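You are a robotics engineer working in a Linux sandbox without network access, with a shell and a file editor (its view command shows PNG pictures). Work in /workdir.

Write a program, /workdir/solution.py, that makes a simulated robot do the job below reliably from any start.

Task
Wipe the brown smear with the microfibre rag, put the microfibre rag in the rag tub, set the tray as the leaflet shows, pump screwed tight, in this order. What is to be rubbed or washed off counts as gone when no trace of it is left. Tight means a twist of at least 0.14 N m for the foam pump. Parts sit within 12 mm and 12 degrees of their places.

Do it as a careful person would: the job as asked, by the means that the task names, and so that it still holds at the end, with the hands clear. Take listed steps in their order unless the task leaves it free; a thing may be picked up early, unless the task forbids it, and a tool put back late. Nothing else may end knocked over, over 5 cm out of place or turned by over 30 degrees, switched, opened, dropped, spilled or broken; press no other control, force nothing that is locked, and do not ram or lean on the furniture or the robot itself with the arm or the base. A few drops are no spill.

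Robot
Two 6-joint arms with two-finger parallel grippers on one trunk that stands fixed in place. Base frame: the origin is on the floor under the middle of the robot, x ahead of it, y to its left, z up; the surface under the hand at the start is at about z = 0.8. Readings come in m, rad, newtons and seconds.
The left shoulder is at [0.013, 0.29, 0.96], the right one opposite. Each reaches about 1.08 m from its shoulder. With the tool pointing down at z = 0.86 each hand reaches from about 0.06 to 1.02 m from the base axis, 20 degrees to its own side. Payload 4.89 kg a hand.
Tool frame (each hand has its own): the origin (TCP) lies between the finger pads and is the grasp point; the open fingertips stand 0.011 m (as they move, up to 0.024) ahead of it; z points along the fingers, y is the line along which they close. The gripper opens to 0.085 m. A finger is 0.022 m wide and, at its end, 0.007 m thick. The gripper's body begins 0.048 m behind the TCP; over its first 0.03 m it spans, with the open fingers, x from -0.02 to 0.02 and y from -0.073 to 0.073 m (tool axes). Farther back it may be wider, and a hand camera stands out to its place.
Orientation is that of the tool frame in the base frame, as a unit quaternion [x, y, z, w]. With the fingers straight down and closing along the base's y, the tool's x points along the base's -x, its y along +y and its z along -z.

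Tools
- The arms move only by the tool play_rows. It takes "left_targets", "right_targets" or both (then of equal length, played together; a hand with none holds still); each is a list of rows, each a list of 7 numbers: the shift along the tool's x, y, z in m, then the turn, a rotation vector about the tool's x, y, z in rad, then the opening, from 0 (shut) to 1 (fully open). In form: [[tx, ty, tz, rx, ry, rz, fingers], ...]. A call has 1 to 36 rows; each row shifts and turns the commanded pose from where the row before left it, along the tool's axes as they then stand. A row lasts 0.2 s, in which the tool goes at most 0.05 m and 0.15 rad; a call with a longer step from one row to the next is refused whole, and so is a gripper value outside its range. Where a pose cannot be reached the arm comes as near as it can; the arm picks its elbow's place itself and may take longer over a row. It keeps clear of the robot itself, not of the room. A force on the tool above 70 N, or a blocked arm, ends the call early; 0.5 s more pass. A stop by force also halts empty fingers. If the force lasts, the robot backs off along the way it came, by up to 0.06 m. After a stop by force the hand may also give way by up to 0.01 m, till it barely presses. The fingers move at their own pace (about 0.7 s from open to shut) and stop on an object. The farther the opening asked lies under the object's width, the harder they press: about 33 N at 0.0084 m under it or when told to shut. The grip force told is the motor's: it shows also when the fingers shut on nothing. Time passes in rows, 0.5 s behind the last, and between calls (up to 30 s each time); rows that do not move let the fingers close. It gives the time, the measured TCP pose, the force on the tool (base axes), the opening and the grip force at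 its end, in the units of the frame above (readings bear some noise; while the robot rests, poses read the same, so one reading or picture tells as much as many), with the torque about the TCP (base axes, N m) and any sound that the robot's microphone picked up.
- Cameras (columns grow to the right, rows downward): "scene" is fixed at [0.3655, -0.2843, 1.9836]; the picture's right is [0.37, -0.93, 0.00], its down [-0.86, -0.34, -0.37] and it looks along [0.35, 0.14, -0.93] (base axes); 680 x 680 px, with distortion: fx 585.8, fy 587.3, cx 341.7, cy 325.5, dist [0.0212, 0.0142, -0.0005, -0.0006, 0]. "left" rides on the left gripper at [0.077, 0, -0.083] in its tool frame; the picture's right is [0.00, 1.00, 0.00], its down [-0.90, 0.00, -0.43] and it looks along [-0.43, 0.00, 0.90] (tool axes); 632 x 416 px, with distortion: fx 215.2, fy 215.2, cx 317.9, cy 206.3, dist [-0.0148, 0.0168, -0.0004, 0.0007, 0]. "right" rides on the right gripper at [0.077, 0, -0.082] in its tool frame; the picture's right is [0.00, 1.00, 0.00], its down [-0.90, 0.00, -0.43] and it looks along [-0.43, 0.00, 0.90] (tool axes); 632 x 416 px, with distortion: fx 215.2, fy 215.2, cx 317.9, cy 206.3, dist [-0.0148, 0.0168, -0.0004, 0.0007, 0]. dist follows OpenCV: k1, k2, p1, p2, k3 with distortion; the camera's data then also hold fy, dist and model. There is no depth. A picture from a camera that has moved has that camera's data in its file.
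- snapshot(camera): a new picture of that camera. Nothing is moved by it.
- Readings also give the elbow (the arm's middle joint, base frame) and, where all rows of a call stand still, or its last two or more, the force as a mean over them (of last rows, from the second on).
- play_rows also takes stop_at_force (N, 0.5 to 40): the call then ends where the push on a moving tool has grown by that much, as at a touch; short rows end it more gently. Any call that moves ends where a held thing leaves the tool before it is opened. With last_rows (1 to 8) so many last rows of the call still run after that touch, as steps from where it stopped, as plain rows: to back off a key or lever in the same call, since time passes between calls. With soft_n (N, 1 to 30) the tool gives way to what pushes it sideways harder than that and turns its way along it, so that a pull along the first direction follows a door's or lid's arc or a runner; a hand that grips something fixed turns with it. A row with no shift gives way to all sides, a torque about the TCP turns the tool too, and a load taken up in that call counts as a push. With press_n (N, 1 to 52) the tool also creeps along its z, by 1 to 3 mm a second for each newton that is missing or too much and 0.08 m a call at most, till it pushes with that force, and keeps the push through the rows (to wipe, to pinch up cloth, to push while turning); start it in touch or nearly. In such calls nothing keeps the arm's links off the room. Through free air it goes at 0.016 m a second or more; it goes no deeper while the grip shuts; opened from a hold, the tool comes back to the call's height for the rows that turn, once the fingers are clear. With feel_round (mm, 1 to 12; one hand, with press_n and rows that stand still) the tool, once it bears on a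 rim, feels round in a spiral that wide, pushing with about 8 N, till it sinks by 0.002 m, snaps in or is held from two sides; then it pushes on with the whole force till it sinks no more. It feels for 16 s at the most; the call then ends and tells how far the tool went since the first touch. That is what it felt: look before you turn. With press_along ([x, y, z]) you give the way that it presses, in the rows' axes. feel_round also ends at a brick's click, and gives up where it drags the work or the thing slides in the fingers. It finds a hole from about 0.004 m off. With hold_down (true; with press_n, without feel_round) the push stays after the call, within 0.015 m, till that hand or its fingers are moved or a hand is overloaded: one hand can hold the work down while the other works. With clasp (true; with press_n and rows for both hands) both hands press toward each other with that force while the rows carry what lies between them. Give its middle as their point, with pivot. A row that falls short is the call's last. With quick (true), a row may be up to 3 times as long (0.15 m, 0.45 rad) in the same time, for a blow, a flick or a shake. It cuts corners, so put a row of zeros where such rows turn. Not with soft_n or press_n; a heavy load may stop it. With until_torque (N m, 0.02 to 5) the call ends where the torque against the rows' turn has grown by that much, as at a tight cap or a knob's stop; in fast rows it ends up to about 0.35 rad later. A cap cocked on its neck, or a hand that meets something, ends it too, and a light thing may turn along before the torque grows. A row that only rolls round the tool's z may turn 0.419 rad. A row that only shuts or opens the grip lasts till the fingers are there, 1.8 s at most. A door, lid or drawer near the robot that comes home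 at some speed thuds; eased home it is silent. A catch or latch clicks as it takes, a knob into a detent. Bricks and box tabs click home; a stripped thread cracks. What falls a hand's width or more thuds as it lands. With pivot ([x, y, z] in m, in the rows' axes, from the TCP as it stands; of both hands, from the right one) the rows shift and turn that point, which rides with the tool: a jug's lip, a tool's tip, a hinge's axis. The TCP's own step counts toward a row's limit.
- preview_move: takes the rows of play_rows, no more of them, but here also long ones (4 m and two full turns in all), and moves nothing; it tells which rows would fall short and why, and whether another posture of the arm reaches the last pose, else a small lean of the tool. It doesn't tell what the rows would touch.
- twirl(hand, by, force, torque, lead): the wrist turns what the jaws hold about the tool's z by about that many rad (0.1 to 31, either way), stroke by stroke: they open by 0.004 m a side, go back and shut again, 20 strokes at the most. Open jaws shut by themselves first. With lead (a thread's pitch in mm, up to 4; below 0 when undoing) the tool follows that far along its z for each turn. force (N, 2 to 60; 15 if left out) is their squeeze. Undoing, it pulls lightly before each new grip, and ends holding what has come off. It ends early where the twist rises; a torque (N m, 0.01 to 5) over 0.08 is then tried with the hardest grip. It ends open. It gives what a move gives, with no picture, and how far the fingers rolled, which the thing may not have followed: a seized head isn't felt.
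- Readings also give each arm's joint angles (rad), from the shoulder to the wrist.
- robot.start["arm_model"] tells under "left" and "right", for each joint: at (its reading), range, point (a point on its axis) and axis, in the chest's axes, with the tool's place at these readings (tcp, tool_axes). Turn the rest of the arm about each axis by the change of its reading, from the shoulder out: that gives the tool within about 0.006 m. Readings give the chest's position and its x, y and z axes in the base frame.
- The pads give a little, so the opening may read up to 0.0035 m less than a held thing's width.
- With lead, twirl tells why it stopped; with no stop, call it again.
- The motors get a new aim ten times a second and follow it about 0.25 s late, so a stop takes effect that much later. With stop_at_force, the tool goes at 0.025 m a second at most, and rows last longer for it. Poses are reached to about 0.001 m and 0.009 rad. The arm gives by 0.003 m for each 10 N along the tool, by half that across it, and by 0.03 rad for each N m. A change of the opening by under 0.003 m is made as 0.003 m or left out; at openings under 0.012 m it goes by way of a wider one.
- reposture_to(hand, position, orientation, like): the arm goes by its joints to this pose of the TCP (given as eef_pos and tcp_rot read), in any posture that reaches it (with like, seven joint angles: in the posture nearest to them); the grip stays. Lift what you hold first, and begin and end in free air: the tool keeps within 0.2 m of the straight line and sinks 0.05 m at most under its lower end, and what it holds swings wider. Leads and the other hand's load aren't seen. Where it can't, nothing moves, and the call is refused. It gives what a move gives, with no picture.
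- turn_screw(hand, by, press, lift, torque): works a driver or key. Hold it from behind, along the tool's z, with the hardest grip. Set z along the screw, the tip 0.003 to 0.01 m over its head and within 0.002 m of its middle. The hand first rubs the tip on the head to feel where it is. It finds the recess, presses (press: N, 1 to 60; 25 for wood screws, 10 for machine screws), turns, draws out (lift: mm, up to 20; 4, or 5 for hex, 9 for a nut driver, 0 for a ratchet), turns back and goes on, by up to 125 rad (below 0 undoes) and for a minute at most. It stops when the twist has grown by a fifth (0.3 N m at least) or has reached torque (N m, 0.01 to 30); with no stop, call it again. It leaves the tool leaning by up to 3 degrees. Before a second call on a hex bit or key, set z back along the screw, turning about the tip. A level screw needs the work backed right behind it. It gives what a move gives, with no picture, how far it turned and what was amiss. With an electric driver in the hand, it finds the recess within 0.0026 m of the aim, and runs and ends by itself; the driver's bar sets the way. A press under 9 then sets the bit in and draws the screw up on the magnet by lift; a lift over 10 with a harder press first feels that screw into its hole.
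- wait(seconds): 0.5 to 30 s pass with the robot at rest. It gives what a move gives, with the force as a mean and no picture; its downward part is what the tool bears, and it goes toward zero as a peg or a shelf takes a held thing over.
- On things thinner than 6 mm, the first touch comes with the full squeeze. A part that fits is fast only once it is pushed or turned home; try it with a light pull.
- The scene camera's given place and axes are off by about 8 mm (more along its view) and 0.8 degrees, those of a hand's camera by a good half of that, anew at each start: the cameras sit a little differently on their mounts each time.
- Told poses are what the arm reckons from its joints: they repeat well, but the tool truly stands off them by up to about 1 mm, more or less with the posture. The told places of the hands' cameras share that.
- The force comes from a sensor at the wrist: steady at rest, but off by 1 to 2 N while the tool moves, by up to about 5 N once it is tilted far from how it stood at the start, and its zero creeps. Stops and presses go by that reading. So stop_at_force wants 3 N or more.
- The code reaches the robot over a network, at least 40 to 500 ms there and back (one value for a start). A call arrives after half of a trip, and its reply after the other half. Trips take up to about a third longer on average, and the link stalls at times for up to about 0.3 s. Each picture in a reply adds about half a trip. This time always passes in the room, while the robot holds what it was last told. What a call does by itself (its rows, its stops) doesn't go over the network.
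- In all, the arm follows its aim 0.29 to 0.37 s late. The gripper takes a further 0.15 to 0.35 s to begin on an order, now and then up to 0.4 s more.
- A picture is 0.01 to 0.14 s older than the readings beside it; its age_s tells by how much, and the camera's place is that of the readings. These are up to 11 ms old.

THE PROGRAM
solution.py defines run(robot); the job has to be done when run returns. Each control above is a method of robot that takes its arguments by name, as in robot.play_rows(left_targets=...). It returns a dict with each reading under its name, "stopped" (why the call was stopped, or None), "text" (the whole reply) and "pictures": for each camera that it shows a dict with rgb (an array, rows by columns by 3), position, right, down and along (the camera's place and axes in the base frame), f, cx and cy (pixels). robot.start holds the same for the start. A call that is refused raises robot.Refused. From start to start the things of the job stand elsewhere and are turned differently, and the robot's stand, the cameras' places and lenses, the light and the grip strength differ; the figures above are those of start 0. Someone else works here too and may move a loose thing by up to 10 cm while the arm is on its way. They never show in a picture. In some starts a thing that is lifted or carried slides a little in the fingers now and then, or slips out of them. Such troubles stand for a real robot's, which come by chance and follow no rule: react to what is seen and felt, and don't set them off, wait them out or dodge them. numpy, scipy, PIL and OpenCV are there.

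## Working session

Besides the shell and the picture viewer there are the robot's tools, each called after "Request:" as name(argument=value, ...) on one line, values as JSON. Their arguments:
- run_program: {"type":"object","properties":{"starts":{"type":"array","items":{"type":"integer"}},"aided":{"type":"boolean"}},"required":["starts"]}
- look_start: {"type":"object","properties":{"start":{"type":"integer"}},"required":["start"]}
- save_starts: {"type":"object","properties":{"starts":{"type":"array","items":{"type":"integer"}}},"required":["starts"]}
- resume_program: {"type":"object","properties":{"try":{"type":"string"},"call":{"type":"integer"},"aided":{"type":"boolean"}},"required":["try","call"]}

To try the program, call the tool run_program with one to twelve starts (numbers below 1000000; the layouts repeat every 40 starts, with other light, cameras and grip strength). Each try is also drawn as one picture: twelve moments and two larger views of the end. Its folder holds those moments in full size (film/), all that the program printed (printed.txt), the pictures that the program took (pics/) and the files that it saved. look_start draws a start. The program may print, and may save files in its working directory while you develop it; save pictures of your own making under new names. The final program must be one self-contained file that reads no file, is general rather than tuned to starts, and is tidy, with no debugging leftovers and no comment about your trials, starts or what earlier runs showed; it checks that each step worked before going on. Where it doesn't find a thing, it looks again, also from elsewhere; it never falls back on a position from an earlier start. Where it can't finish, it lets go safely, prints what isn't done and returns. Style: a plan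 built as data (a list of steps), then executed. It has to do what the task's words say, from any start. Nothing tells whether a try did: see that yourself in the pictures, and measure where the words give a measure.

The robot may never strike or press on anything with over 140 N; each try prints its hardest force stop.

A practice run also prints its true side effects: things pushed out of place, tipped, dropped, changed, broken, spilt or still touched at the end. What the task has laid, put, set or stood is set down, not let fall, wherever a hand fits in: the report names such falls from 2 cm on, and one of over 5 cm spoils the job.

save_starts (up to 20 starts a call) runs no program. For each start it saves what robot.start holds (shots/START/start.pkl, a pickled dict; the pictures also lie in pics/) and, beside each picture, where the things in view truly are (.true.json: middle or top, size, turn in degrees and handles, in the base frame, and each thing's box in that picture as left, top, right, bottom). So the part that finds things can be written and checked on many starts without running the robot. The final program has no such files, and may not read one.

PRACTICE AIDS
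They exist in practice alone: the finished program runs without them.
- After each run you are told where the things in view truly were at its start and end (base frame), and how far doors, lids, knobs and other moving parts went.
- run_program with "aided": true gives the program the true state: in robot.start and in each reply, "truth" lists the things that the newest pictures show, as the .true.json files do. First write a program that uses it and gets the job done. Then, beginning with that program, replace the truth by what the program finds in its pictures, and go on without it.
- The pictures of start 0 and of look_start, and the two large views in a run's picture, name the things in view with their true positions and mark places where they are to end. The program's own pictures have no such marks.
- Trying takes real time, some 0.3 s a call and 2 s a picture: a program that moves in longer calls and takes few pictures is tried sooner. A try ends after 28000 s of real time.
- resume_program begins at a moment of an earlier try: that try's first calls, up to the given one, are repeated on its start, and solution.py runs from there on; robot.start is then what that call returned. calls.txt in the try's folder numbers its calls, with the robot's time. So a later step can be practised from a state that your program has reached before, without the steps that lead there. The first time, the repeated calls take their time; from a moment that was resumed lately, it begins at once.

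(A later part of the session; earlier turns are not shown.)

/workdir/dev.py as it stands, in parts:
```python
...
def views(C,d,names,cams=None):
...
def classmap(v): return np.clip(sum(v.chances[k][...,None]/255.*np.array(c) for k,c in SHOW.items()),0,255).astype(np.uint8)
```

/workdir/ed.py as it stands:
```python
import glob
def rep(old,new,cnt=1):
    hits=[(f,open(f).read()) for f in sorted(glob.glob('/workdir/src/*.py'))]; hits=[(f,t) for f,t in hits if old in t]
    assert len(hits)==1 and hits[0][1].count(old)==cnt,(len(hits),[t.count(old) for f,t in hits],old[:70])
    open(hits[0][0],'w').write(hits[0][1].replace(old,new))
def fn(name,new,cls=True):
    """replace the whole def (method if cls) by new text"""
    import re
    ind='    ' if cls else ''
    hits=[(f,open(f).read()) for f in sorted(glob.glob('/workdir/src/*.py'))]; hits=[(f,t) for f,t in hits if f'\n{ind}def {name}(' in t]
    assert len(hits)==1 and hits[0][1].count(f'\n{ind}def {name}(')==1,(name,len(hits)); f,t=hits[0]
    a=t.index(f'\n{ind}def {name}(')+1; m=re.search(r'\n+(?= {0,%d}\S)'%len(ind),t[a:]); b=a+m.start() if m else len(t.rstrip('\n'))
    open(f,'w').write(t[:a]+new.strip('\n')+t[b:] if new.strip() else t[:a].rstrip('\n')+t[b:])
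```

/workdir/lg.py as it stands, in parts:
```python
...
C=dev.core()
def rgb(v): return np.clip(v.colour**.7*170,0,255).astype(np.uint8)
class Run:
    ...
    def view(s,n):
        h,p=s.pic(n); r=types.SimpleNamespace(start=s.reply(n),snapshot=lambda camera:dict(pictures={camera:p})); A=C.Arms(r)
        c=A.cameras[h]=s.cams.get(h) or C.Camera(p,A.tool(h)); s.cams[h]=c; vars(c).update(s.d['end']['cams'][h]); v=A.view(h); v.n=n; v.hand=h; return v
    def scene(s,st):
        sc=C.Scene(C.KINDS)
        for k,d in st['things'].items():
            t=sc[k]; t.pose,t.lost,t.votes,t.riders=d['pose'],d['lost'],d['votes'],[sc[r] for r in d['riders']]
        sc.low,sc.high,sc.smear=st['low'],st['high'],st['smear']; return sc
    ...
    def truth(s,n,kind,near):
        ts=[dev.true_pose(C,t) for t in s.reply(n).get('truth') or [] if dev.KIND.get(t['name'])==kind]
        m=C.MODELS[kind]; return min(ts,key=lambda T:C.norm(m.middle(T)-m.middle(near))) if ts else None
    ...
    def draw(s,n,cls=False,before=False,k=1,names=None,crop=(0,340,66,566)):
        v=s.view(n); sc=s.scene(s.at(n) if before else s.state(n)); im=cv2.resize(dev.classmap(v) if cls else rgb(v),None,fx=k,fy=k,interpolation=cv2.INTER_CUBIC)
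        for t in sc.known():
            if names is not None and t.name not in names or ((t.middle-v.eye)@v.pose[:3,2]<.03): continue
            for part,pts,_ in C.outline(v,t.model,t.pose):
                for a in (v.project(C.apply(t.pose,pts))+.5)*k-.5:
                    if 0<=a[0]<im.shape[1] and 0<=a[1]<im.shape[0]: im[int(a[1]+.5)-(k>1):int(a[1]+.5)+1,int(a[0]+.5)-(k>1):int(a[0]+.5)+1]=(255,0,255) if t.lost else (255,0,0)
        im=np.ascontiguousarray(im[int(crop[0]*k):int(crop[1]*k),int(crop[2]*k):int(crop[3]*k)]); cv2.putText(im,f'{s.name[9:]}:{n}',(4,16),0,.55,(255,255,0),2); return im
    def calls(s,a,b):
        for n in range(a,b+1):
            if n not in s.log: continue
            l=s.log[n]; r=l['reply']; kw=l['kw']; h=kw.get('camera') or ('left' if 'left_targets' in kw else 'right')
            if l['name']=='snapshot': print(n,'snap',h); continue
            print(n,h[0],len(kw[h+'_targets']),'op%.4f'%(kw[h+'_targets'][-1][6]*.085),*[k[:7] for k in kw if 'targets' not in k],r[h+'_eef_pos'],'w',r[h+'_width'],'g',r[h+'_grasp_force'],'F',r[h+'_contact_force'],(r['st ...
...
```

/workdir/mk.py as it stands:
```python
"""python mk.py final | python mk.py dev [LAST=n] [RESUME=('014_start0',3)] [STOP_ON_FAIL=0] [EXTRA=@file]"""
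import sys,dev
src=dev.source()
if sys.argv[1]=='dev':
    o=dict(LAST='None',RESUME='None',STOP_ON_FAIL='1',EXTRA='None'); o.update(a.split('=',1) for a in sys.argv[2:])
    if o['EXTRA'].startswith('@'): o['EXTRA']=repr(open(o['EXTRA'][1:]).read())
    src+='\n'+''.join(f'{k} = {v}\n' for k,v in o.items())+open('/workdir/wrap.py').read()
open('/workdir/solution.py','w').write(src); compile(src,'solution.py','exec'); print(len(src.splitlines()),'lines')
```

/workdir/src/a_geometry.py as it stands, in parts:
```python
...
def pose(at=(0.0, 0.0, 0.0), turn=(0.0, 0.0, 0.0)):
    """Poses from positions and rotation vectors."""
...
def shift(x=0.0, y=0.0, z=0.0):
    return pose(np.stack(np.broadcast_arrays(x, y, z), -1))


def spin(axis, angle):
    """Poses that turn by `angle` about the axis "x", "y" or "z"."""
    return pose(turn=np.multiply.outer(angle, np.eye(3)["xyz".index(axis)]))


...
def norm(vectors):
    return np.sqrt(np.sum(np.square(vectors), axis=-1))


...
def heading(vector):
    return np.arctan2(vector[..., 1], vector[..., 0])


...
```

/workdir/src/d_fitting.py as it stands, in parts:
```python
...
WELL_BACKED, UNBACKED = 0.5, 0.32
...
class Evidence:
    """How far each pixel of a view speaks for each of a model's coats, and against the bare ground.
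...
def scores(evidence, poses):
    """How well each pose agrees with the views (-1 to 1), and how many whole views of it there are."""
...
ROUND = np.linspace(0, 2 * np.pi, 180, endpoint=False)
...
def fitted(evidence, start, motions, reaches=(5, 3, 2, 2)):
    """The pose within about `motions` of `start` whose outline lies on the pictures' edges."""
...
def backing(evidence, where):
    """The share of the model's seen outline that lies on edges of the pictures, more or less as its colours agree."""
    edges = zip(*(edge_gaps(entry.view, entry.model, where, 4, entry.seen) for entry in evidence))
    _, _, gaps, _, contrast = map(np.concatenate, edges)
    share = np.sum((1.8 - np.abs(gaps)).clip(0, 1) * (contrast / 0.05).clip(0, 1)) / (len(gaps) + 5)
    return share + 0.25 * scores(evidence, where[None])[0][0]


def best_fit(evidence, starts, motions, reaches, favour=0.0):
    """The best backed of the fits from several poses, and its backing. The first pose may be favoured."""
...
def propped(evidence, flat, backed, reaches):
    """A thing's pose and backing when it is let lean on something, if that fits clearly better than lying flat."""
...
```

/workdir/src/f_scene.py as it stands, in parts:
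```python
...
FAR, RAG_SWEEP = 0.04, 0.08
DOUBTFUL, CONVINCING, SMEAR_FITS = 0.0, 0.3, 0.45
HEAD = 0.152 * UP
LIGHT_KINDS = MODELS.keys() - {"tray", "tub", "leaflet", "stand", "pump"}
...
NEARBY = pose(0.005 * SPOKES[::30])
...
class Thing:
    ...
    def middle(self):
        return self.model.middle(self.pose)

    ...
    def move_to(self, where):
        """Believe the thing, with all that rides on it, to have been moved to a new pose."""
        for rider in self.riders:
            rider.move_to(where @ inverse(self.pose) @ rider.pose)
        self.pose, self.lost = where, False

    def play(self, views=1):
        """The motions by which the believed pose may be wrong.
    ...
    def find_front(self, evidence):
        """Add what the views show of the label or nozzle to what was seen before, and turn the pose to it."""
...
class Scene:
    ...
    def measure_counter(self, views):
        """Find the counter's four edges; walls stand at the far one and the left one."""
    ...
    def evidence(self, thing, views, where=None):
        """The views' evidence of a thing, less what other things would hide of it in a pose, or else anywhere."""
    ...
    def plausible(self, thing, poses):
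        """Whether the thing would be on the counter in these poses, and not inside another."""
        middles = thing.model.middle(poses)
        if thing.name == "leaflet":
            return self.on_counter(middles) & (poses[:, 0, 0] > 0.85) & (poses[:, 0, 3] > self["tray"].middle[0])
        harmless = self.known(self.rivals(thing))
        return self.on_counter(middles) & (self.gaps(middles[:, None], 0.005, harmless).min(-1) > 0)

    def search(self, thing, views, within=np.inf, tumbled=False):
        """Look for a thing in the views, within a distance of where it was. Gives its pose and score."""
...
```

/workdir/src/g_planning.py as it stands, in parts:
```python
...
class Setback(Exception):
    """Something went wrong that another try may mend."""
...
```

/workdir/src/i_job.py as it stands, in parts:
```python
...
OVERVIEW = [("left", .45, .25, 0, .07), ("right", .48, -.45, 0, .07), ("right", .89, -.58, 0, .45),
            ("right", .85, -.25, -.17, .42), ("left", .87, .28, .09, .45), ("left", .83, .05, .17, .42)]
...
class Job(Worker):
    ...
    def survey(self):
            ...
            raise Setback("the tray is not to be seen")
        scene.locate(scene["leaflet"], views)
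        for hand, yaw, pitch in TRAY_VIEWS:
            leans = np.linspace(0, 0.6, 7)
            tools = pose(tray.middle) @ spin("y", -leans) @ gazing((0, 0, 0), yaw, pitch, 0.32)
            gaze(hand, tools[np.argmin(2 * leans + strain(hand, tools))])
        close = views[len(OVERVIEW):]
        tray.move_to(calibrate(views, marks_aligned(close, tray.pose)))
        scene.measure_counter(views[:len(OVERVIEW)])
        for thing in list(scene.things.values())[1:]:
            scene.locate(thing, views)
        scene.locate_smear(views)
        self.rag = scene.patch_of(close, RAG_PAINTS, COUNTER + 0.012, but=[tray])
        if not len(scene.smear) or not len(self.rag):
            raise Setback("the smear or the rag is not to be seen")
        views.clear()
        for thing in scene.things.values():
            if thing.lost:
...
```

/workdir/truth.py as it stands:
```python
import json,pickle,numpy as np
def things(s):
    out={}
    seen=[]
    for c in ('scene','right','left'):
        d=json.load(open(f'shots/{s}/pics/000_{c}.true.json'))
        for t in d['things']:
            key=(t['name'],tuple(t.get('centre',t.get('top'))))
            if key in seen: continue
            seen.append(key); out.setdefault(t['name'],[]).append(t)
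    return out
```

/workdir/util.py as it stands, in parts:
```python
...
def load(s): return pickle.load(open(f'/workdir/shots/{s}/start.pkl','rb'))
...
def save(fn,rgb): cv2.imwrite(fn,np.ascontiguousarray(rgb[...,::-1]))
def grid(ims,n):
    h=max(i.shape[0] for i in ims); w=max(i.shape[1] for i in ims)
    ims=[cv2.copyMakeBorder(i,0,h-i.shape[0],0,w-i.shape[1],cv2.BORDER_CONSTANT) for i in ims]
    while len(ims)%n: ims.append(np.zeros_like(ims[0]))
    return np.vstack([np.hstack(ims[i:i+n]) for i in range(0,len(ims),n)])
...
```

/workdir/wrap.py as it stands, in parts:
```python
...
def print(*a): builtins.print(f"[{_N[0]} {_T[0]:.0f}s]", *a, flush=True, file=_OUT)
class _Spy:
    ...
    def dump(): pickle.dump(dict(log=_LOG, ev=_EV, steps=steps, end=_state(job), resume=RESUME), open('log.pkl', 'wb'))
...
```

View /workdir/runs/057_start2123/film.png

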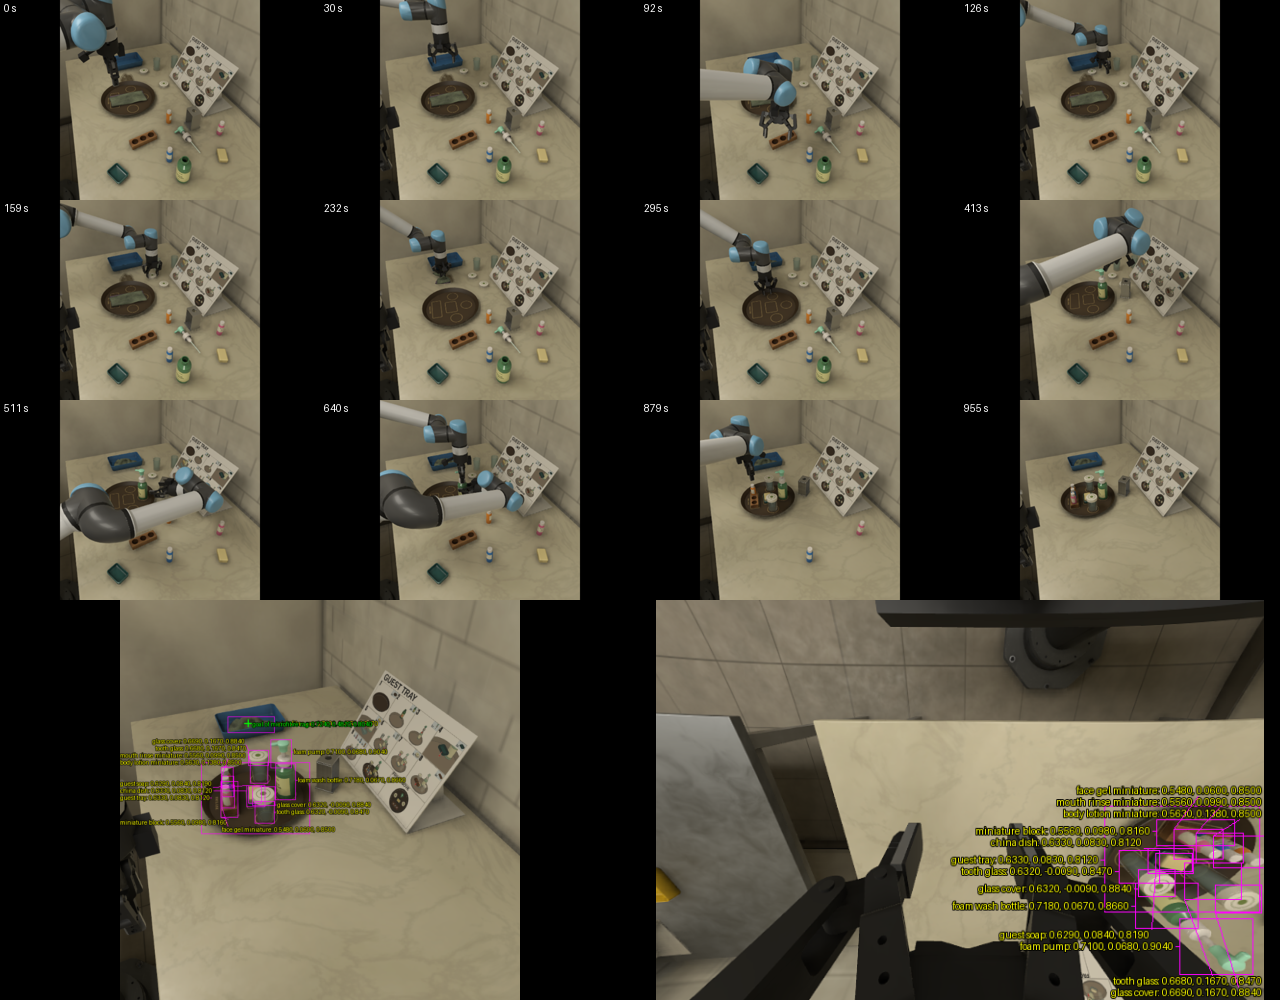

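```bash
cd /workdir && cat > t65.py <<'E'
from lg import *
R=Run('057_start2123')
last=None
for n in sorted(R.log):
    for t in R.log[n]['reply'].get('truth') or []:
        if 'stand' in t['name'] and t['centre']!=last: last=t['centre']; print(n,t['centre'],t['yaw'])
for e in R.ev:
    if e['what']!='view' and (e['thing']=='stand' or e['n']<40 and e['n']>22 and not e['out']): print(e['n'],e['what'],e['thing'],e['out'],None if e['after'] is None else e['after'][:3,3])
R.calls(160,170)
sn=[n for n in sorted(R.log) if R.log[n]['name']=='snapshot']; print(sn[:40])
save('v/a.png',grid([R.draw(n,names=['stand','leaflet','pump'],crop=(0,416,0,632)) for n in (sn[1],sn[2],sn[3],139,141,143)],3))
E
python t65.py
```

```text
23 locate stand False None
25 locate stand True [ 0.521  -0.3909  0.8   ]
31 locate stand False [ 0.521  -0.3909  0.8   ]
33 locate stand True [ 0.7102 -0.3071  0.8   ]
39 locate stand True [ 0.6154 -0.5921  0.8   ]
160 snap right
161 l 1 op0.0300 [0.33, 0.2497, 1.1202] w 0.0299 g 0.1 F [-0.6, -0.2, -0.2] 
162 r 7 op0.0800 [0.7693, -0.0098, 0.9082] w 0.0809 g 0.0 F [5.8, 1.3, 3.9] 
163 snap right
164 r 3 op0.0800 [0.7595, 0.0038, 0.9025] w 0.0809 g 0.0 F [5.9, -0.5, 6.4] 
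165 r 14 op0.0800 stop_at [0.7583, 0.0061, 0.9026] w 0.0809 g 0.1 F [4.7, 2.3, 6.4] stopped in row 3 (right hand): the force on the tool changed by as muc
166 r 1 op0.0800 [0.7583, 0.0058, 0.9027] w 0.0809 g 0.0 F [5.3, 2.4, 6.4] 
167 r 4 op0.0800 [0.7908, -0.0447, 0.9236] w 0.0809 g 0.2 F [5.7, 0.9, 4.0] 
168 r 27 op0.0800 [0.5972, 0.0664, 0.9265] w 0.0809 g 0.0 F [-0.1, -1.3, 3.0] 
169 snap right
170 r 18 op0.0800 [0.7529, 0.007, 1.0443] w 0.0809 g 0.1 F [2.3, 1.2, 0.8] 
[2, 4, 7, 9, 12, 14, 16, 18, 21, 23, 25, 27, 29, 31, 33, 35, 37, 39, 42, 50, 52, 54, 56, 61, 63, 68, 70, 72, 76, 78, 80, 84, 86, 88, 90, 106, 108, 114, 116, 120]
```

```bash
cd /workdir && cat > t65.py <<'E'
from lg import *
R=Run('057_start2123')
print({t['name'] for n in R.log for t in R.log[n]['reply'].get('truth') or []})
import truth
print([(k,v) for k,v in truth.things(3).items() if 'stand' in k])
sn=[n for n in sorted(R.log) if R.log[n]['name']=='snapshot']
ims=[]
for n in (4,7,9):
    v=R.view(n); ims+= [rgb(v),dev.classmap(v)]
save('v/a.png',grid(ims[::2]+ims[1::2]+[R.draw(n,names=['stand'],crop=(0,416,0,632)) for n in (25,35,39)],3))
E
python t65.py
```

```text
{'guest tray', 'foam wash bottle', 'miniature block', 'microfibre rag', 'mouth rinse miniature', 'tooth glass', 'china dish', 'guest soap', 'glass cover', 'body lotion miniature', 'tub', 'foam pump', 'brown smear', 'face gel miniature'}
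[]
```

View /workdir/v/a.png

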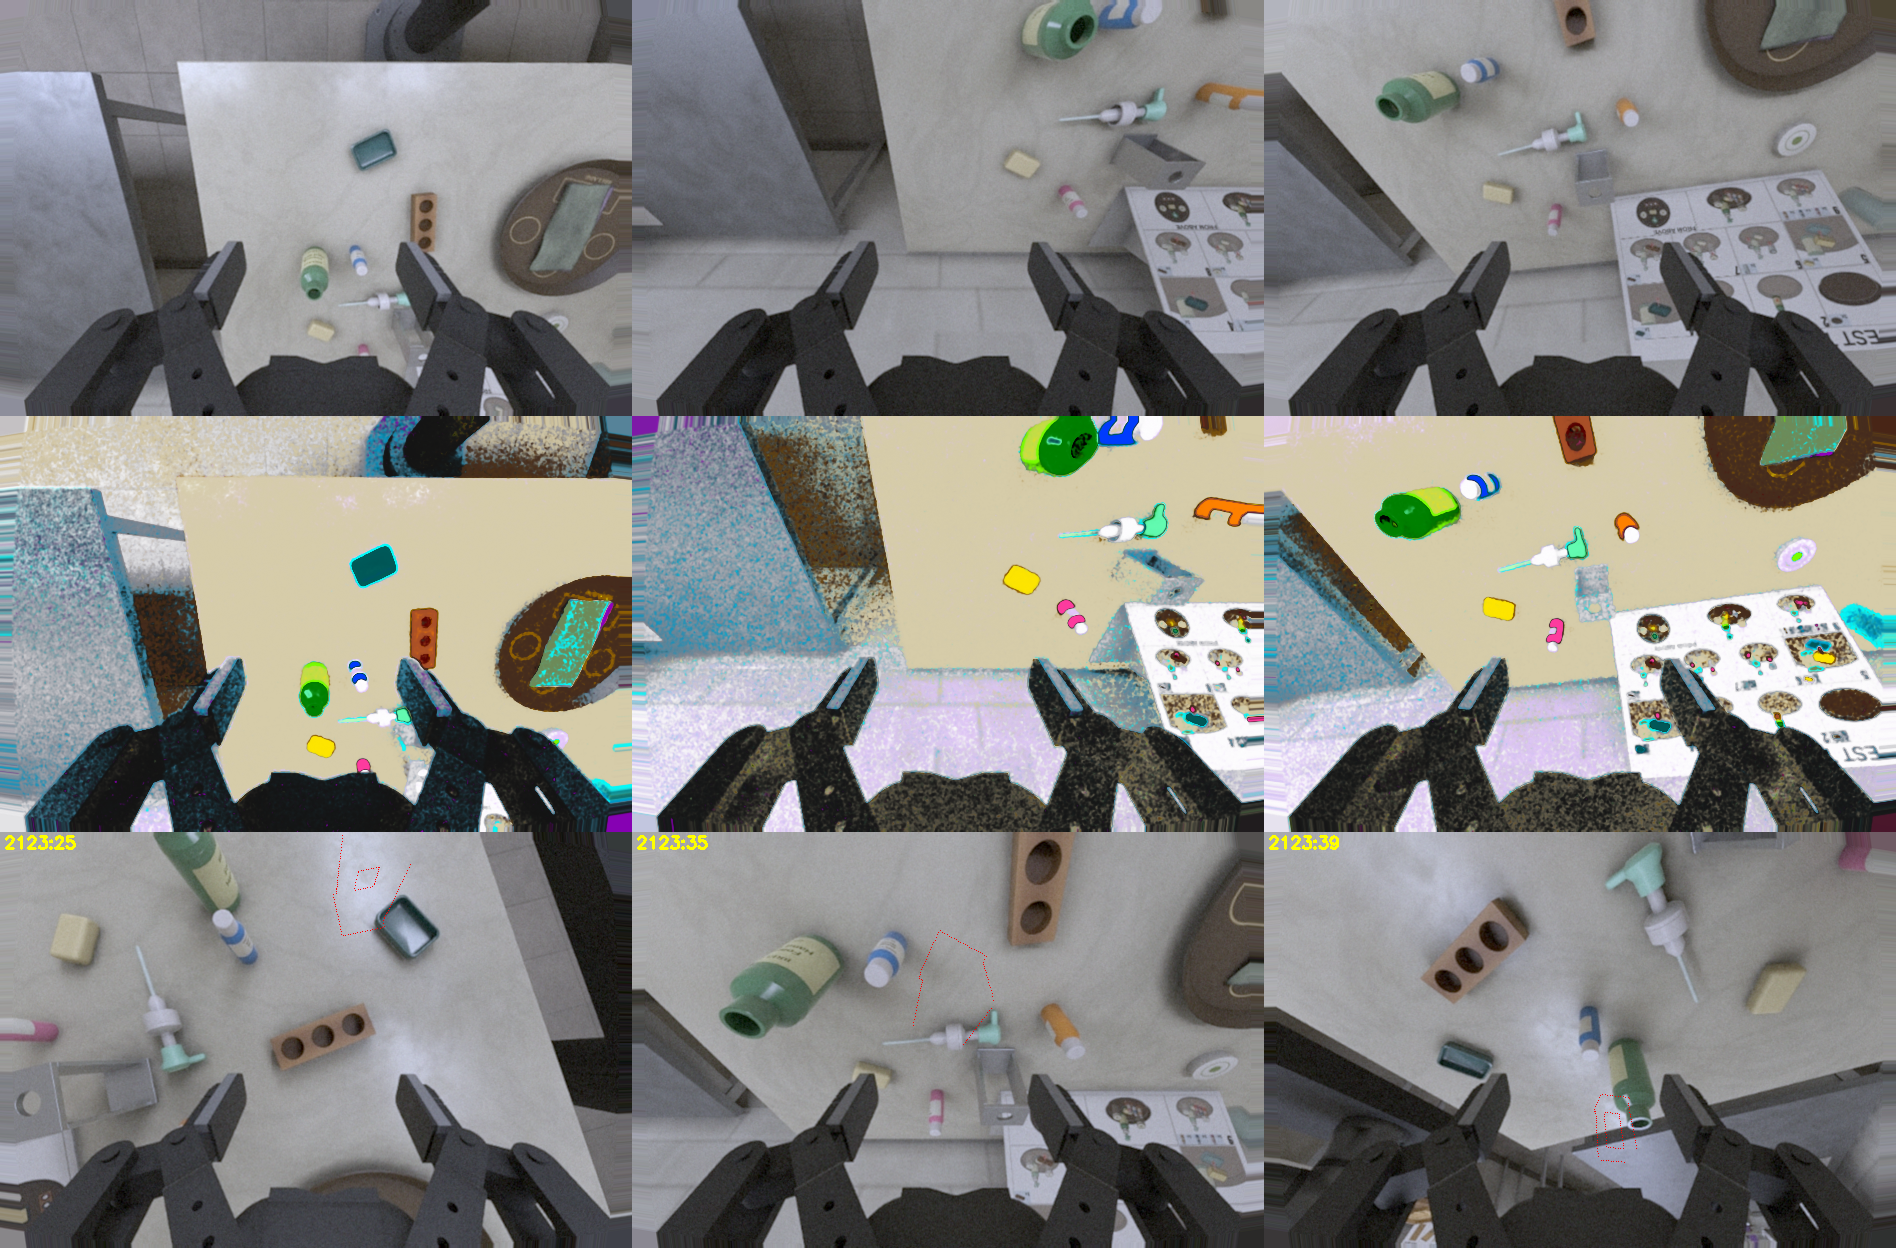

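```bash
cd /workdir && cat > t66.py <<'E'
from lg import *
by={}
for d in sorted(glob.glob('runs/*/log.pkl')):
    name=d.split('/')[1]
    if int(name[:3])<24: continue
    R=Run(name)
    if R.d['resume']: continue
    es=[e for e in R.ev if e['what']=='locate' and e['thing']=='stand']
    if not es: continue
    st=dict(R.d['steps']).get(1)
    if not st: continue
    p=st['things']['stand']['pose']; l=st['things']['leaflet']['pose']; t=st['things']['tray']['pose']
    by.setdefault(int(name.split('start')[1])%40,[]).append(f"{name[:3]}{'' if es[0]['out'] else '!'} {p[0,3]:.3f},{p[1,3]:.3f},{np.degrees(C.heading(p[:3,0]))%180:.0f}")
    by[int(name.split('start')[1])%40][0]+='' if len(by[int(name.split('start')[1])%40])>1 else f" (L {l[0,3]:.2f},{l[1,3]:.2f} T {t[0,3]:.2f},{t[1,3]:.2f})"
for k in sorted(by): print(k,' | '.join(by[k]))
E
python t66.py
```

```text
0 029 0.874,-0.385,1 (L 0.95,-0.19 T 0.70,-0.15) | 046 0.873,-0.384,1
1 029 0.773,-0.334,2 (L 0.85,-0.15 T 0.67,-0.10) | 030 0.774,-0.335,2 | 038 0.773,-0.334,0
2 028 0.777,-0.359,165 (L 0.88,-0.12 T 0.61,-0.14) | 038 0.776,-0.359,165
3 028 0.873,-0.234,0 (L 0.94,0.01 T 0.63,0.09) | 030 0.873,-0.235,180 | 038 0.874,-0.235,179 | 057! 0.615,-0.592,49
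4 024 0.773,-0.334,0 (L 0.85,-0.08 T 0.64,-0.09) | 031 0.773,-0.335,1 | 046 0.773,-0.334,1 | 057 0.773,-0.334,1
5 029 0.773,-0.333,1 (L 0.85,-0.11 T 0.56,-0.11) | 046 0.773,-0.333,0
6 028 0.923,-0.233,1 (L 1.00,0.06 T 0.81,-0.02) | 030 0.923,-0.234,1 | 038 0.924,-0.233,1
7 029 0.773,-0.233,3 (L 0.83,0.04 T 0.58,0.01) | 046 0.773,-0.233,1
8 024 0.823,-0.385,1 (L 0.91,-0.21 T 0.70,-0.14) | 031 0.823,-0.384,180 | 057 0.824,-0.384,2
9 025 0.822,-0.335,179 (L 0.90,-0.10 T 0.60,-0.10) | 027 0.823,-0.334,179 | 046 0.822,-0.333,179 | 057 0.823,-0.335,179
10 029 0.824,-0.234,0 (L 0.91,0.00 T 0.72,-0.01) | 038 0.823,-0.235,0
11 024 0.773,-0.336,0 (L 0.86,-0.10 T 0.67,-0.10) | 031 0.773,-0.334,1
12 028 0.768,-0.284,176 (L 0.85,-0.04 T 0.64,-0.04) | 038 0.768,-0.283,176
13 024 0.873,-0.335,179 (L 0.96,-0.10 T 0.63,-0.11) | 031 0.873,-0.337,1 | 035 0.873,-0.337,179 | 057 0.873,-0.335,0
14 024 0.773,-0.334,1 (L 0.86,-0.05 T 0.66,-0.10) | 035 0.774,-0.334,0
15 024 0.753,-0.370,155 (L 0.86,-0.15 T 0.59,-0.13) | 031 0.751,-0.371,155
16 024 0.874,-0.284,0 (L 0.95,-0.01 T 0.70,-0.03) | 035 0.873,-0.285,180 | 057 0.874,-0.284,0
17 028 0.711,-0.376,168 (L 0.85,-0.16 T 0.62,-0.15) | 029 0.711,-0.376,168 | 038 0.711,-0.374,168
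18 024 0.824,-0.284,2 (L 0.90,-0.05 T 0.71,-0.05) | 035 0.823,-0.284,0 | 057 0.824,-0.285,1
19 024 0.823,-0.336,1 (L 0.91,-0.08 T 0.71,-0.10) | 031 0.824,-0.335,1
20 024 0.823,-0.384,179 (L 0.90,-0.16 T 0.70,-0.16) | 035 0.823,-0.387,180
21 028 0.773,-0.335,1 (L 0.86,-0.12 T 0.66,-0.11) | 046 0.773,-0.334,1 | 057 0.774,-0.337,1
22 028 0.807,-0.312,142 (L 0.94,-0.13 T 0.70,-0.03) | 046 0.806,-0.313,142
23 024 0.874,-0.383,1 (L 0.95,-0.11 T 0.74,-0.15) | 035 0.874,-0.384,2
24 026 0.774,-0.434,1 (L 0.85,-0.21 T 0.63,-0.18) | 031 0.773,-0.434,1
25 026 0.874,-0.334,1 (L 0.97,-0.08 T 0.76,-0.12) | 036 0.873,-0.334,1 | 054 0.873,-0.335,1
26 028 0.873,-0.286,180 (L 0.96,-0.03 T 0.76,-0.03) | 030 0.873,-0.286,180
27 029 0.772,-0.434,0 (L 0.84,-0.23 T 0.54,-0.21) | 035 0.771,-0.436,0 | 036 0.772,-0.436,0
28 026 0.873,-0.433,2 (L 0.95,-0.18 T 0.76,-0.21) | 027 0.872,-0.433,2 | 030 0.873,-0.433,1
29 026 0.823,-0.337,178 (L 0.92,-0.11 T 0.72,-0.07) | 036 0.823,-0.337,178 | 038 0.823,-0.336,178
30 026 0.824,-0.336,0 (L 0.90,-0.15 T 0.72,-0.08) | 036 0.823,-0.335,1
31 026 0.773,-0.285,179 (L 0.87,-0.10 T 0.67,-0.04) | 036 0.773,-0.285,179
32 026 0.923,-0.286,180 (L 0.98,-0.04 T 0.78,-0.04) | 029 0.923,-0.284,0 | 030 0.922,-0.285,178
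33 026 0.873,-0.434,0 (L 0.93,-0.20 T 0.73,-0.22) | 036 0.872,-0.434,0
34 027 0.874,-0.334,1 (L 0.97,-0.13 T 0.78,-0.12) | 030 0.874,-0.335,1
35 027 0.872,-0.383,2 (L 0.96,-0.16 T 0.69,-0.15) | 036 0.873,-0.384,2
36 027 0.820,-0.240,171 (L 0.89,-0.00 T 0.71,-0.00) | 035 0.823,-0.235,0
37 027 0.873,-0.385,1 (L 0.93,-0.11 T 0.71,-0.17) | 036 0.873,-0.385,0
38 027 0.872,-0.383,1 (L 0.95,-0.08 T 0.69,-0.15) | 046 0.873,-0.383,179
39 027 0.874,-0.335,1 (L 0.95,-0.11 T 0.72,-0.10) | 030 0.873,-0.334,1 | 031 0.873,-0.335,0
```

```bash
cd /workdir && cat > t67.py <<'E'
import os; os.environ['OMP_NUM_THREADS']='1'
from lg import *
R=Run('057_start2123')
sn=[n for n in sorted(R.log) if R.log[n]['name']=='snapshot'][:10]
vs=[R.view(n) for n in sn]
e=[e for e in R.ev if e['what']=='locate' and e['thing']=='stand'][0]
print('leaflet',e['state']['things']['leaflet']['pose'][:3,3])
for k in range(6):
    sc=R.scene(e['state']); C.RANDOM=np.random.default_rng(k); t=sc['stand']
    W,s=sc.search(t,vs); print(W[:3,3],round(s,2),round(C.backing(sc.evidence(t,vs,W),W),2))
ev=sc.evidence(t,vs)
for x in (.87,.88,.89,.9):
  for y in (-.26,-.25,-.24,-.23):
    W=C.fitted(ev,C.shift(x,y,.8),C.SLIDING,C.WIDE_REACHES); print(x,y,W[:3,3],round(C.heading(W[:3,0]),2),C.scores(ev,W[None]),round(C.backing(ev,W),2),sc.plausible(t,W[None]))
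E
python t67.py
```

```text
leaflet [ 0.9577 -0.0001  0.8015]
[ 0.8734 -0.2344  0.8   ] 0.09 0.72
[ 0.8734 -0.2345  0.8   ] 0.1 0.72
[ 0.8734 -0.2344  0.8   ] 0.09 0.72
[ 0.8734 -0.2346  0.8   ] 0.09 0.72
[ 0.8734 -0.2344  0.8   ] 0.09 0.71
[ 0.8734 -0.2343  0.8   ] 0.09 0.71
0.87 -0.26 [ 0.8731 -0.2524  0.8   ] -0.01 (array([-0.1616]), array([5.3912])) 0.25 [ True]
0.87 -0.25 [ 0.8732 -0.2405  0.8   ] 0.11 (array([0.0527]), array([5.4255])) 0.4 [ True]
0.87 -0.24 [ 0.8733 -0.2348  0.8   ] -0.0 (array([0.0679]), array([5.5211])) 0.71 [ True]
0.87 -0.23 [ 0.8733 -0.2344  0.8   ] -0.01 (array([0.0746]), array([5.5206])) 0.73 [ True]
0.88 -0.26 [ 0.8764 -0.2494  0.8   ] 0.2 (array([-0.102]), array([5.2903])) 0.21 [ True]
0.88 -0.25 [ 0.8741 -0.2374  0.8   ] 0.05 (array([0.0428]), array([5.4579])) 0.6 [ True]
0.88 -0.24 [ 0.8734 -0.2349  0.8   ] -0.0 (array([0.0686]), array([5.5213])) 0.72 [ True]
0.88 -0.23 [ 0.8734 -0.2344  0.8   ] -0.01 (array([0.0682]), array([5.5093])) 0.73 [ True]
0.89 -0.26 [ 0.8873 -0.2577  0.8   ] 0.13 (array([-0.3861]), array([5.0795])) 0.1 [ True]
0.89 -0.25 [ 0.8823 -0.2449  0.8   ] -0.19 (array([-0.1649]), array([5.3299])) 0.21 [ True]
0.89 -0.24 [ 0.8792 -0.2404  0.8   ] -0.12 (array([-0.0833]), array([5.3771])) 0.31 [ True]
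0.89 -0.23 [ 0.8763 -0.2351  0.8   ] -0.03 (array([-0.0248]), array([5.4234])) 0.51 [ True]
0.9 -0.26 [ 0.8949 -0.2614  0.8   ] -0.07 (array([-0.4625]), array([4.9582])) 0.04 [ True]
0.9 -0.25 [ 0.8953 -0.2501  0.8   ] -0.18 (array([-0.4049]), array([5.0008])) 0.03 [ True]
0.9 -0.24 [ 0.8951 -0.2381  0.8   ] -0.01 (array([-0.4068]), array([4.986])) 0.12 [ True]
0.9 -0.23 [ 0.8994 -0.2324  0.8   ] 0.12 (array([-0.4897]), array([4.9576])) 0.11 [ True]
```

```bash
cd /workdir && cat > t68.py <<'E'
from lg import *
N=0
for d in sorted(glob.glob('runs/*/log.pkl')):
    name=d.split('/')[1]
    if int(name[:3])<24: continue
    R=Run(name)
    if R.d['resume']: continue
    sn=[n for n in sorted(R.log) if R.log[n]['name']=='snapshot']
    if len(sn)<10: continue
    N+=1
    bad=[e['thing'] for e in R.ev if e['what']=='locate' and e['n']<=sn[9] and not e['out']]
    if bad: print(name,bad)
print(N)
E
python t68.py; for d in runs/05[023]_*; do echo -n "$(grep -c snapshot $d/calls.txt) "; done; echo
cat > t69.py <<'E'
import os; os.environ['OMP_NUM_THREADS']='1'
from lg import *
out=[]
for d in sorted(glob.glob('runs/*/log.pkl'))[::-1][int(sys.argv[1])::2]:
    name=d.split('/')[1]
    if int(name[:3])<29: continue
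    R=Run(name)
    if R.d['resume']: continue
    sn=[n for n in sorted(R.log) if R.log[n]['name']=='snapshot'][:10]
    es=[e for e in R.ev if e['what']=='locate' and e['thing']=='stand']
    if not es: continue
    vs=[R.view(n) for n in sn]
    sc=R.scene(es[0]['state']); t=sc['stand']; W,s=sc.search(t,vs); l=sc['leaflet']
    print(name,W[:2,3],round(s,2),round(C.backing(sc.evidence(t,vs,W),W),2),'L',l.pose[:2,3],round(np.degrees(C.heading(l.pose[:3,0]))),round(C.backing(sc.evidence(l,vs,l.pose),l.pose),2),flush=True)
E
(timeout 500 python t69.py 0 > o1.txt & timeout 500 python t69.py 1 > o2.txt; wait); cat o1.txt o2.txt | awk '{split($1,a,"start"); print a[2]%40, $0}' | sort -n | cut -c1-110
```

```text
025_start1009 ['pump']
026_start1030 ['tray']
026_start1031 ['tray', 'pump']
026_start1032 ['tray']
027_start1009 ['pump']
027_start1035 ['pump']
027_start1036 ['pump']
028_start1042 ['pump']
029_start1041 ['pump']
030_start1079 ['tray']
031_start1219 ['pump']
036_start1231 ['pump']
036_start1235 ['pump']
038_start1406 ['pump']
046_start1404 ['pump']
046_start1405 ['tray', 'pump']
057_start2123 ['leaflet', 'stand']
057_start2124 ['pump']
057_start2128 ['tray']
101
89 95 105 82 95 96 98 96 95 105 89 98 89 86 85 105 88 91 90 86 89 108 97 86 
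0 029_start1040 [ 0.8742 -0.3848] 0.49 0.79 L [ 0.954  -0.1914] 2 0.9
0 046_start1400 [ 0.8736 -0.384 ] 0.47 0.81 L [ 0.954 -0.191] 2 0.83
1 029_start1041 [ 0.773  -0.3344] 0.45 0.85 L [ 0.8471 -0.1526] -2 0.9
1 030_start1081 [ 0.7736 -0.3347] 0.48 0.91 L [ 0.8471 -0.1527] -2 0.9
1 038_start1401 [ 0.7729 -0.3344] 0.45 0.81 L [ 0.8469 -0.1517] -2 0.84
2 038_start1402 [ 0.7761 -0.3588] 0.58 0.79 L [ 0.8809 -0.1156] -9 0.91
3 030_start1083 [ 0.8726 -0.235 ] 0.44 0.86 L [ 0.9565 -0.001 ] 0 0.87
3 038_start1403 [ 0.8734 -0.2352] 0.34 0.78 L [ 0.9572 -0.0002] 0 0.87
3 057_start2123 [ 0.8735 -0.2345] 0.09 0.71 L [ 0.9577 -0.0001] 0 0.95
4 031_start1204 [ 0.7728 -0.3363] 0.33 0.75 L [ 0.8376 -0.0772] -2 0.46
4 046_start1404 [ 0.7726 -0.3346] 0.31 0.81 L [ 0.8445 -0.0838] 1 0.84
4 057_start2124 [ 0.7733 -0.3346] 0.55 0.86 L [ 0.8457 -0.0839] 1 0.86
5 029_start1045 [ 0.7733 -0.3337] 0.55 0.83 L [ 0.8503 -0.1064] -2 0.85
5 046_start1405 [ 0.773 -0.333] 0.45 0.75 L [ 0.8506 -0.1069] -2 0.82
6 030_start1086 [ 0.9225 -0.2344] 0.53 0.88 L [0.9993 0.0576] -4 0.42
6 038_start1406 [ 0.9236 -0.2327] 0.28 0.83 L [1.0083 0.0539] -1 0.98
7 029_start1047 [ 0.7739 -0.2341] 0.56 0.81 L [0.8322 0.0371] 1 0.85
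7 046_start1407 [ 0.7733 -0.234 ] 0.4 0.82 L [0.8321 0.0368] 1 0.83
8 031_start1208 [ 0.8231 -0.3845] 0.35 0.78 L [ 0.9047 -0.2133] 0 0.92
8 057_start2128 [ 0.8232 -0.3844] 0.39 0.81 L [ 0.9045 -0.2128] 0 0.96
9 046_start1409 [ 0.823  -0.3325] 0.52 0.78 L [ 0.8985 -0.0954] 1 0.91
9 057_start2129 [ 0.8233 -0.3352] 0.38 0.72 L [ 0.8988 -0.0968] 1 0.89
10 029_start1050 [ 0.8239 -0.2342] 0.43 0.86 L [0.9053 0.0021] 1 0.86
10 038_start1410 [ 0.8233 -0.2353] 0.21 0.81 L [0.9046 0.0012] 1 0.82
11 031_start1211 [ 0.7737 -0.3349] 0.36 0.82 L [ 0.8635 -0.0982] 1 0.87
12 038_start1412 [ 0.7684 -0.2834] 0.52 0.78 L [ 0.8535 -0.0428] -3 0.83
13 031_start1213 [ 0.8731 -0.3345] 0.32 0.7 L [ 0.9574 -0.0994] 1 0.98
13 035_start1213 [ 0.8739 -0.335 ] 0.32 0.69 L [ 0.9575 -0.0994] 1 0.98
13 057_start2133 [ 0.8739 -0.3345] 0.38 0.76 L [ 0.9579 -0.0998] 1 0.97
14 035_start1214 [ 0.774  -0.3343] 0.36 0.78 L [ 0.8649 -0.0467] -2 0.9
15 031_start1215 [ 0.7507 -0.3713] 0.63 0.85 L [ 0.8592 -0.1544] -1 0.84
16 035_start1216 [ 0.8733 -0.2848] 0.4 0.84 L [ 0.9603 -0.0126] -6 0.38
16 057_start2136 [ 0.8731 -0.2843] 0.34 0.83 L [ 0.9701 -0.029 ] -1 0.95
17 029_start1057 [ 0.7104 -0.3756] 0.36 0.72 L [ 0.8508 -0.1573] -1 0.88
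17 038_start1417 [ 0.7114 -0.3746] 0.28 0.6 L [ 0.8507 -0.155 ] -1 0.87
18 035_start1218 [ 0.8233 -0.2842] 0.37 0.71 L [ 0.8973 -0.0508] 2 0.89
18 057_start2138 [ 0.8231 -0.2843] 0.4 0.8 L [ 0.8971 -0.0521] 2 0.89
19 031_start1219 [ 0.8237 -0.3342] 0.32 0.73 L [ 0.9106 -0.0818] -1 0.86
20 035_start1220 [ 0.8231 -0.3845] 0.26 0.74 L [ 0.8953 -0.1646] -5 0.41
21 046_start1421 [ 0.7733 -0.3343] 0.35 0.77 L [ 0.8574 -0.1182] -1 0.84
21 057_start2141 [ 0.7737 -0.3367] 0.41 0.78 L [ 0.858  -0.1193] -1 0.86
22 046_start1422 [ 0.8064 -0.3123] 0.43 0.76 L [ 0.9361 -0.1263] 7 0.96
23 035_start1223 [ 0.8735 -0.3835] 0.42 0.83 L [ 0.9497 -0.1098] -1 1.0
24 031_start1224 [ 0.7734 -0.4354] 0.36 0.79 L [ 0.8476 -0.2125] 4 0.87
25 036_start1225 [ 0.8727 -0.3342] 0.39 0.83 L [ 0.9653 -0.0845] 1 0.92
25 054_start2105 [ 0.873  -0.3348] 0.47 0.84 L [ 0.9655 -0.086 ] 1 0.96
26 030_start1106 [ 0.873  -0.2857] 0.44 0.84 L [ 0.9491 -0.0193] -7 0.38
27 029_start1067 [ 0.7726 -0.4348] 0.69 0.76 L [ 0.8404 -0.2292] 4 0.4
27 035_start1227 [ 0.7718 -0.4358] 0.65 0.81 L [ 0.8164 -0.2156] -9 0.31
27 036_start1227 [ 0.7721 -0.4358] 0.7 0.79 L [ 0.8455 -0.22  ] 1 0.81
28 030_start1108 [ 0.8727 -0.4329] 0.42 0.74 L [ 0.9488 -0.1823] 0 0.94
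29 036_start1229 [ 0.823  -0.3364] 0.3 0.82 L [ 0.9185 -0.1071] -1 0.93
29 038_start1229 [ 0.8226 -0.3365] 0.28 0.83 L [ 0.9186 -0.1071] -1 0.84
30 036_start1230 [ 0.8231 -0.3347] 0.49 0.89 L [ 0.9025 -0.1481] 3 0.91
31 036_start1231 [ 0.7729 -0.285 ] 0.36 0.89 L [ 0.8676 -0.1009] 0 0.88
32 029_start1072 [ 0.9227 -0.2842] 0.41 0.77 L [ 0.9833 -0.0431] -1 0.87
32 030_start1112 [ 0.9225 -0.2855] 0.35 0.74 L [ 0.9834 -0.0432] -1 0.87
33 036_start1233 [ 0.8724 -0.4341] 0.54 0.88 L [ 0.9285 -0.2028] 1 0.93
34 030_start1114 [ 0.8741 -0.336 ] 0.28 0.72 L [ 0.9689 -0.1274] -1 0.92
35 036_start1235 [ 0.8729 -0.384 ] 0.45 0.74 L [ 0.9568 -0.1575] -2 0.98
36 035_start1236 [ 0.823  -0.2347] 0.43 0.79 L [ 0.8947 -0.0032] 1 0.84
37 036_start1237 [ 0.8728 -0.3852] 0.65 0.88 L [ 0.9392 -0.1154] -3 0.95
38 046_start1438 [ 0.8731 -0.3849] 0.49 0.83 L [ 0.9518 -0.0765] -1 0.87
39 030_start1079 [ 0.873  -0.3349] 0.52 0.83 L [ 0.9454 -0.1126] -4 0.91
39 031_start1239 [ 0.8733 -0.3348] 0.53 0.84 L [ 0.9464 -0.1136] -4 0.92
```

```bash
cd /workdir && cat > t70.py <<'E'
import os; os.environ['OMP_NUM_THREADS']='1'
from lg import *
out=[]
for d in sorted(glob.glob('runs/*/log.pkl'))[::-1][int(sys.argv[1])::2]:
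    name=d.split('/')[1]
    if int(name[:3])<35: continue
    R=Run(name)
    if R.d['resume']: continue
    sn=[n for n in sorted(R.log) if R.log[n]['name']=='snapshot'][:10]
    vs=[R.view(n) for n in sn]; mounts={h:c.mount for h,c in R.cams.items()}
    for e in R.ev:
        if e['what']!='locate' or e['n']>sn[9]: continue
        early=e['n']<sn[9]
        for h,c in R.cams.items(): c.mount=c.told_mount if early else mounts[h]
        sc=R.scene(e['state']); t=sc[e['thing']]; v=vs[:6] if early else vs
        W,s=sc.search(t,v); ev=sc.evidence(t,v,W); W2,b=C.best_fit(ev,[W],t.play(len(v)),t.reaches)
        off=C.norm(t.model.middle(W2)-t.model.middle(e['after'])) if e['after'] is not None else -1
        out.append((name,t.kind+'0'*early,s,b,off))
    pickle.dump(out,open(f'm{sys.argv[1]}.pkl','wb'))
E
(timeout 560 python t70.py 0 > o1.txt 2>&1 & timeout 560 python t70.py 1 > o2.txt 2>&1; wait); cat o1.txt o2.txt | tail -5; python - <<'E'
import pickle,numpy as np
o=pickle.load(open('/workdir/m0.pkl','rb'))+pickle.load(open('/workdir/m1.pkl','rb'))
for k in sorted({r[1] for r in o}):
    rs=[r for r in o if r[1]==k]; s=np.sort([r[2] for r in rs]); b=np.sort([r[3] for r in rs])
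    print(k,len(rs),'score',s[:4].round(2),np.median(s).round(2),'backed',b[:4].round(2),np.median(b).round(2),[(r[0],round(r[4],3)) for r in rs if r[4]>.02 and k!='glass' and k!='cover'])
E
```

```text
           ~~~~^^^^^^^^^^^
  File "/workdir/src/a_geometry.py", line 71, in lean
    return np.arccos(np.clip(poses[..., 2, 2], -1.0, 1.0))
                             ~~~~~^^^^^^^^^^^
TypeError: 'NoneType' object is not subscriptableTraceback (most recent call last):
  File "<stdin>", line 2, in <module>
FileNotFoundError: [Errno 2] No such file or directory: '/workdir/m0.pkl'
```

```bash
cd /workdir && sed -i 's/W,s=sc.search(t,v); ev=/W,s=sc.search(t,v); t.pose=W; ev=/' t70.py && (timeout 560 python t70.py 0 > o1.txt 2>&1 & timeout 560 python t70.py 1 > o2.txt 2>&1; wait); cat o1.txt o2.txt | tail -5; cat > t71.py <<'E'
import pickle,numpy as np
o=pickle.load(open('/workdir/m0.pkl','rb'))+pickle.load(open('/workdir/m1.pkl','rb'))
for k in sorted({r[1] for r in o}):
    rs=[r for r in o if r[1]==k]; s=np.sort([r[2] for r in rs]); b=np.sort([r[3] for r in rs])
    print(k,len(rs),'score',s[:4].round(2),np.median(s).round(2),'backed',b[:4].round(2),np.median(b).round(2),[(r[0],round(r[4],3)) for r in rs if r[4]>.02 and k!='glass' and k!='cover'])
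E
python t71.py
```

```text
block 22 score [0.54 0.57 0.59 0.6 ] 0.68 backed [0.72 0.74 0.87 0.89] 0.96 []
blue 22 score [0.32 0.34 0.35 0.38] 0.53 backed [0.75 0.78 0.83 0.86] 0.94 []
bottle 22 score [0.38 0.54 0.56 0.61] 0.68 backed [0.71 0.73 0.75 0.78] 0.87 []
cover 44 score [0.62 0.63 0.63 0.64] 0.75 backed [0.99 1.02 1.03 1.05] 1.12 []
dish 22 score [0.35 0.67 0.67 0.68] 0.79 backed [0.6  0.65 0.69 0.69] 0.92 []
glass 44 score [0.42 0.45 0.45 0.46] 0.65 backed [0.63 0.69 0.7  0.73] 0.87 []
leaflet 22 score [0.38 0.38 0.38 0.39] 0.41 backed [0.81 0.81 0.82 0.83] 0.88 []
leaflet0 22 score [0.32 0.33 0.34 0.35] 0.41 backed [0.34 0.38 0.52 0.52] 0.65 [('057_start2136', np.float64(0.021)), ('057_start2128', np.float64(0.062)), ('057_start2123', np.float64(0.098))]
orange 22 score [0.2  0.22 0.36 0.37] 0.43 backed [0.63 0.78 0.78 0.79] 0.85 []
pink 22 score [0.48 0.5  0.53 0.55] 0.62 backed [0.67 0.75 0.86 0.87] 0.95 []
pump 22 score [0.37 0.43 0.44 0.49] 0.6 backed [0.46 0.75 0.76 0.79] 0.88 [('046_start1409', np.float64(0.04))]
soap 22 score [0.63 0.63 0.64 0.67] 0.75 backed [0.75 0.76 0.77 0.78] 0.87 []
stand 22 score [0.07 0.21 0.27 0.28] 0.4 backed [0.6  0.63 0.71 0.72] 0.79 []
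tray0 22 score [0.18 0.25 0.27 0.31] 0.41 backed [0.25 0.26 0.34 0.36] 0.5 []
tub 22 score [0.79 0.84 0.84 0.86] 0.89 backed [0.98 1.01 1.04 1.05] 1.1 []
```

```bash
cd /workdir && python - <<'E'
from ed import *
fn("locate",'''
    def locate(self, thing, views, within=np.inf, tumbled=False):
        """Search the views for a thing, also where it was, and say whether it is found.

        Colours may make up for poor edges, but not for the stand: glare on the counter looks like steel.
        """
        where, score = self.search(thing, views, within, tumbled)
        hinted = score > CONVINCING / 2
        starts = [start for start in (where if hinted or thing.pose is None else None, thing.pose) if start is not None]
        if starts:
            thing.move_to(starts[0])
            evidence = self.evidence(thing, views, thing.pose)
            where, backed = best_fit(evidence, [*starts, *NEARBY @ thing.pose], thing.play(len(views)), thing.reaches)
            if tumbled and len(views) > 1 and thing.kind in LIGHT_KINDS and backed < 0.8:
                where, backed = propped(evidence, where, backed, thing.reaches)
            by_colour = thing.kind != "stand" and (score > CONVINCING or hinted and backed > UNBACKED)
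            found = by_colour or backed > WELL_BACKED
            thing.move_to(where if found else starts[-1])
            thing.lost, thing.votes = not found, np.zeros(len(ROUND))
            thing.find_front(evidence)
        return not thing.lost
''')
E
cat > t72.py <<'E'
import os; os.environ['OMP_NUM_THREADS']='1'
from lg import *
o=[]
for d in sorted(glob.glob('runs/*/log.pkl'))[::-1][int(sys.argv[1])::2]:
    name=d.split('/')[1]
    if int(name[:3])<29: continue
    R=Run(name)
    if R.d['resume']: continue
    sn=[n for n in sorted(R.log) if R.log[n]['name']=='snapshot'][:10]
    vs=[R.view(n) for n in sn[6:]]
    e=[e for e in R.ev if e['what']=='locate' and e['n']==sn[9]][0]
    sc=R.scene(e['state']); t=sc['tray']; ev=[C.Evidence(v,t.model) for v in vs]
    o.append((round(C.backing(ev,t.pose),2),round(C.backing(ev,t.pose@C.spin('z',.3)),2),round(C.backing(ev,C.shift(.02)@t.pose),2)))
o=np.array(o); print(np.sort(o[:,0])[:6],np.sort(o[:,1])[-3:],np.sort(o[:,2])[-3:])
E
(timeout 560 python t72.py 0 & timeout 560 python t72.py 1; wait)
```

```text
[0.83 0.83 0.84 0.84 0.84 0.85] [0.52 0.52 0.52] [0.14 0.14 0.15]
[0.77 0.82 0.83 0.83 0.83 0.84] [0.51 0.52 0.52] [0.14 0.14 0.15]
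```

```bash
cd /workdir && python - <<'E'
from ed import *
rep("""        scene.measure_counter(views[:len(OVERVIEW)])
""","""        if backing([Evidence(view, tray.model) for view in close], tray.pose) < TRAY_FITS:
            tray.pose = None
            raise Setback("the tray's marks are not to be made out")
        scene.measure_counter(views[:len(OVERVIEW)])
""")
rep("DOUBTFUL, CONVINCING, SMEAR_FITS = 0.0, 0.3, 0.45","DOUBTFUL, CONVINCING, SMEAR_FITS, TRAY_FITS = 0.0, 0.3, 0.45, 0.6")
E
python mk.py dev STOP_ON_FAIL=0
```

```text
2414 lines
```

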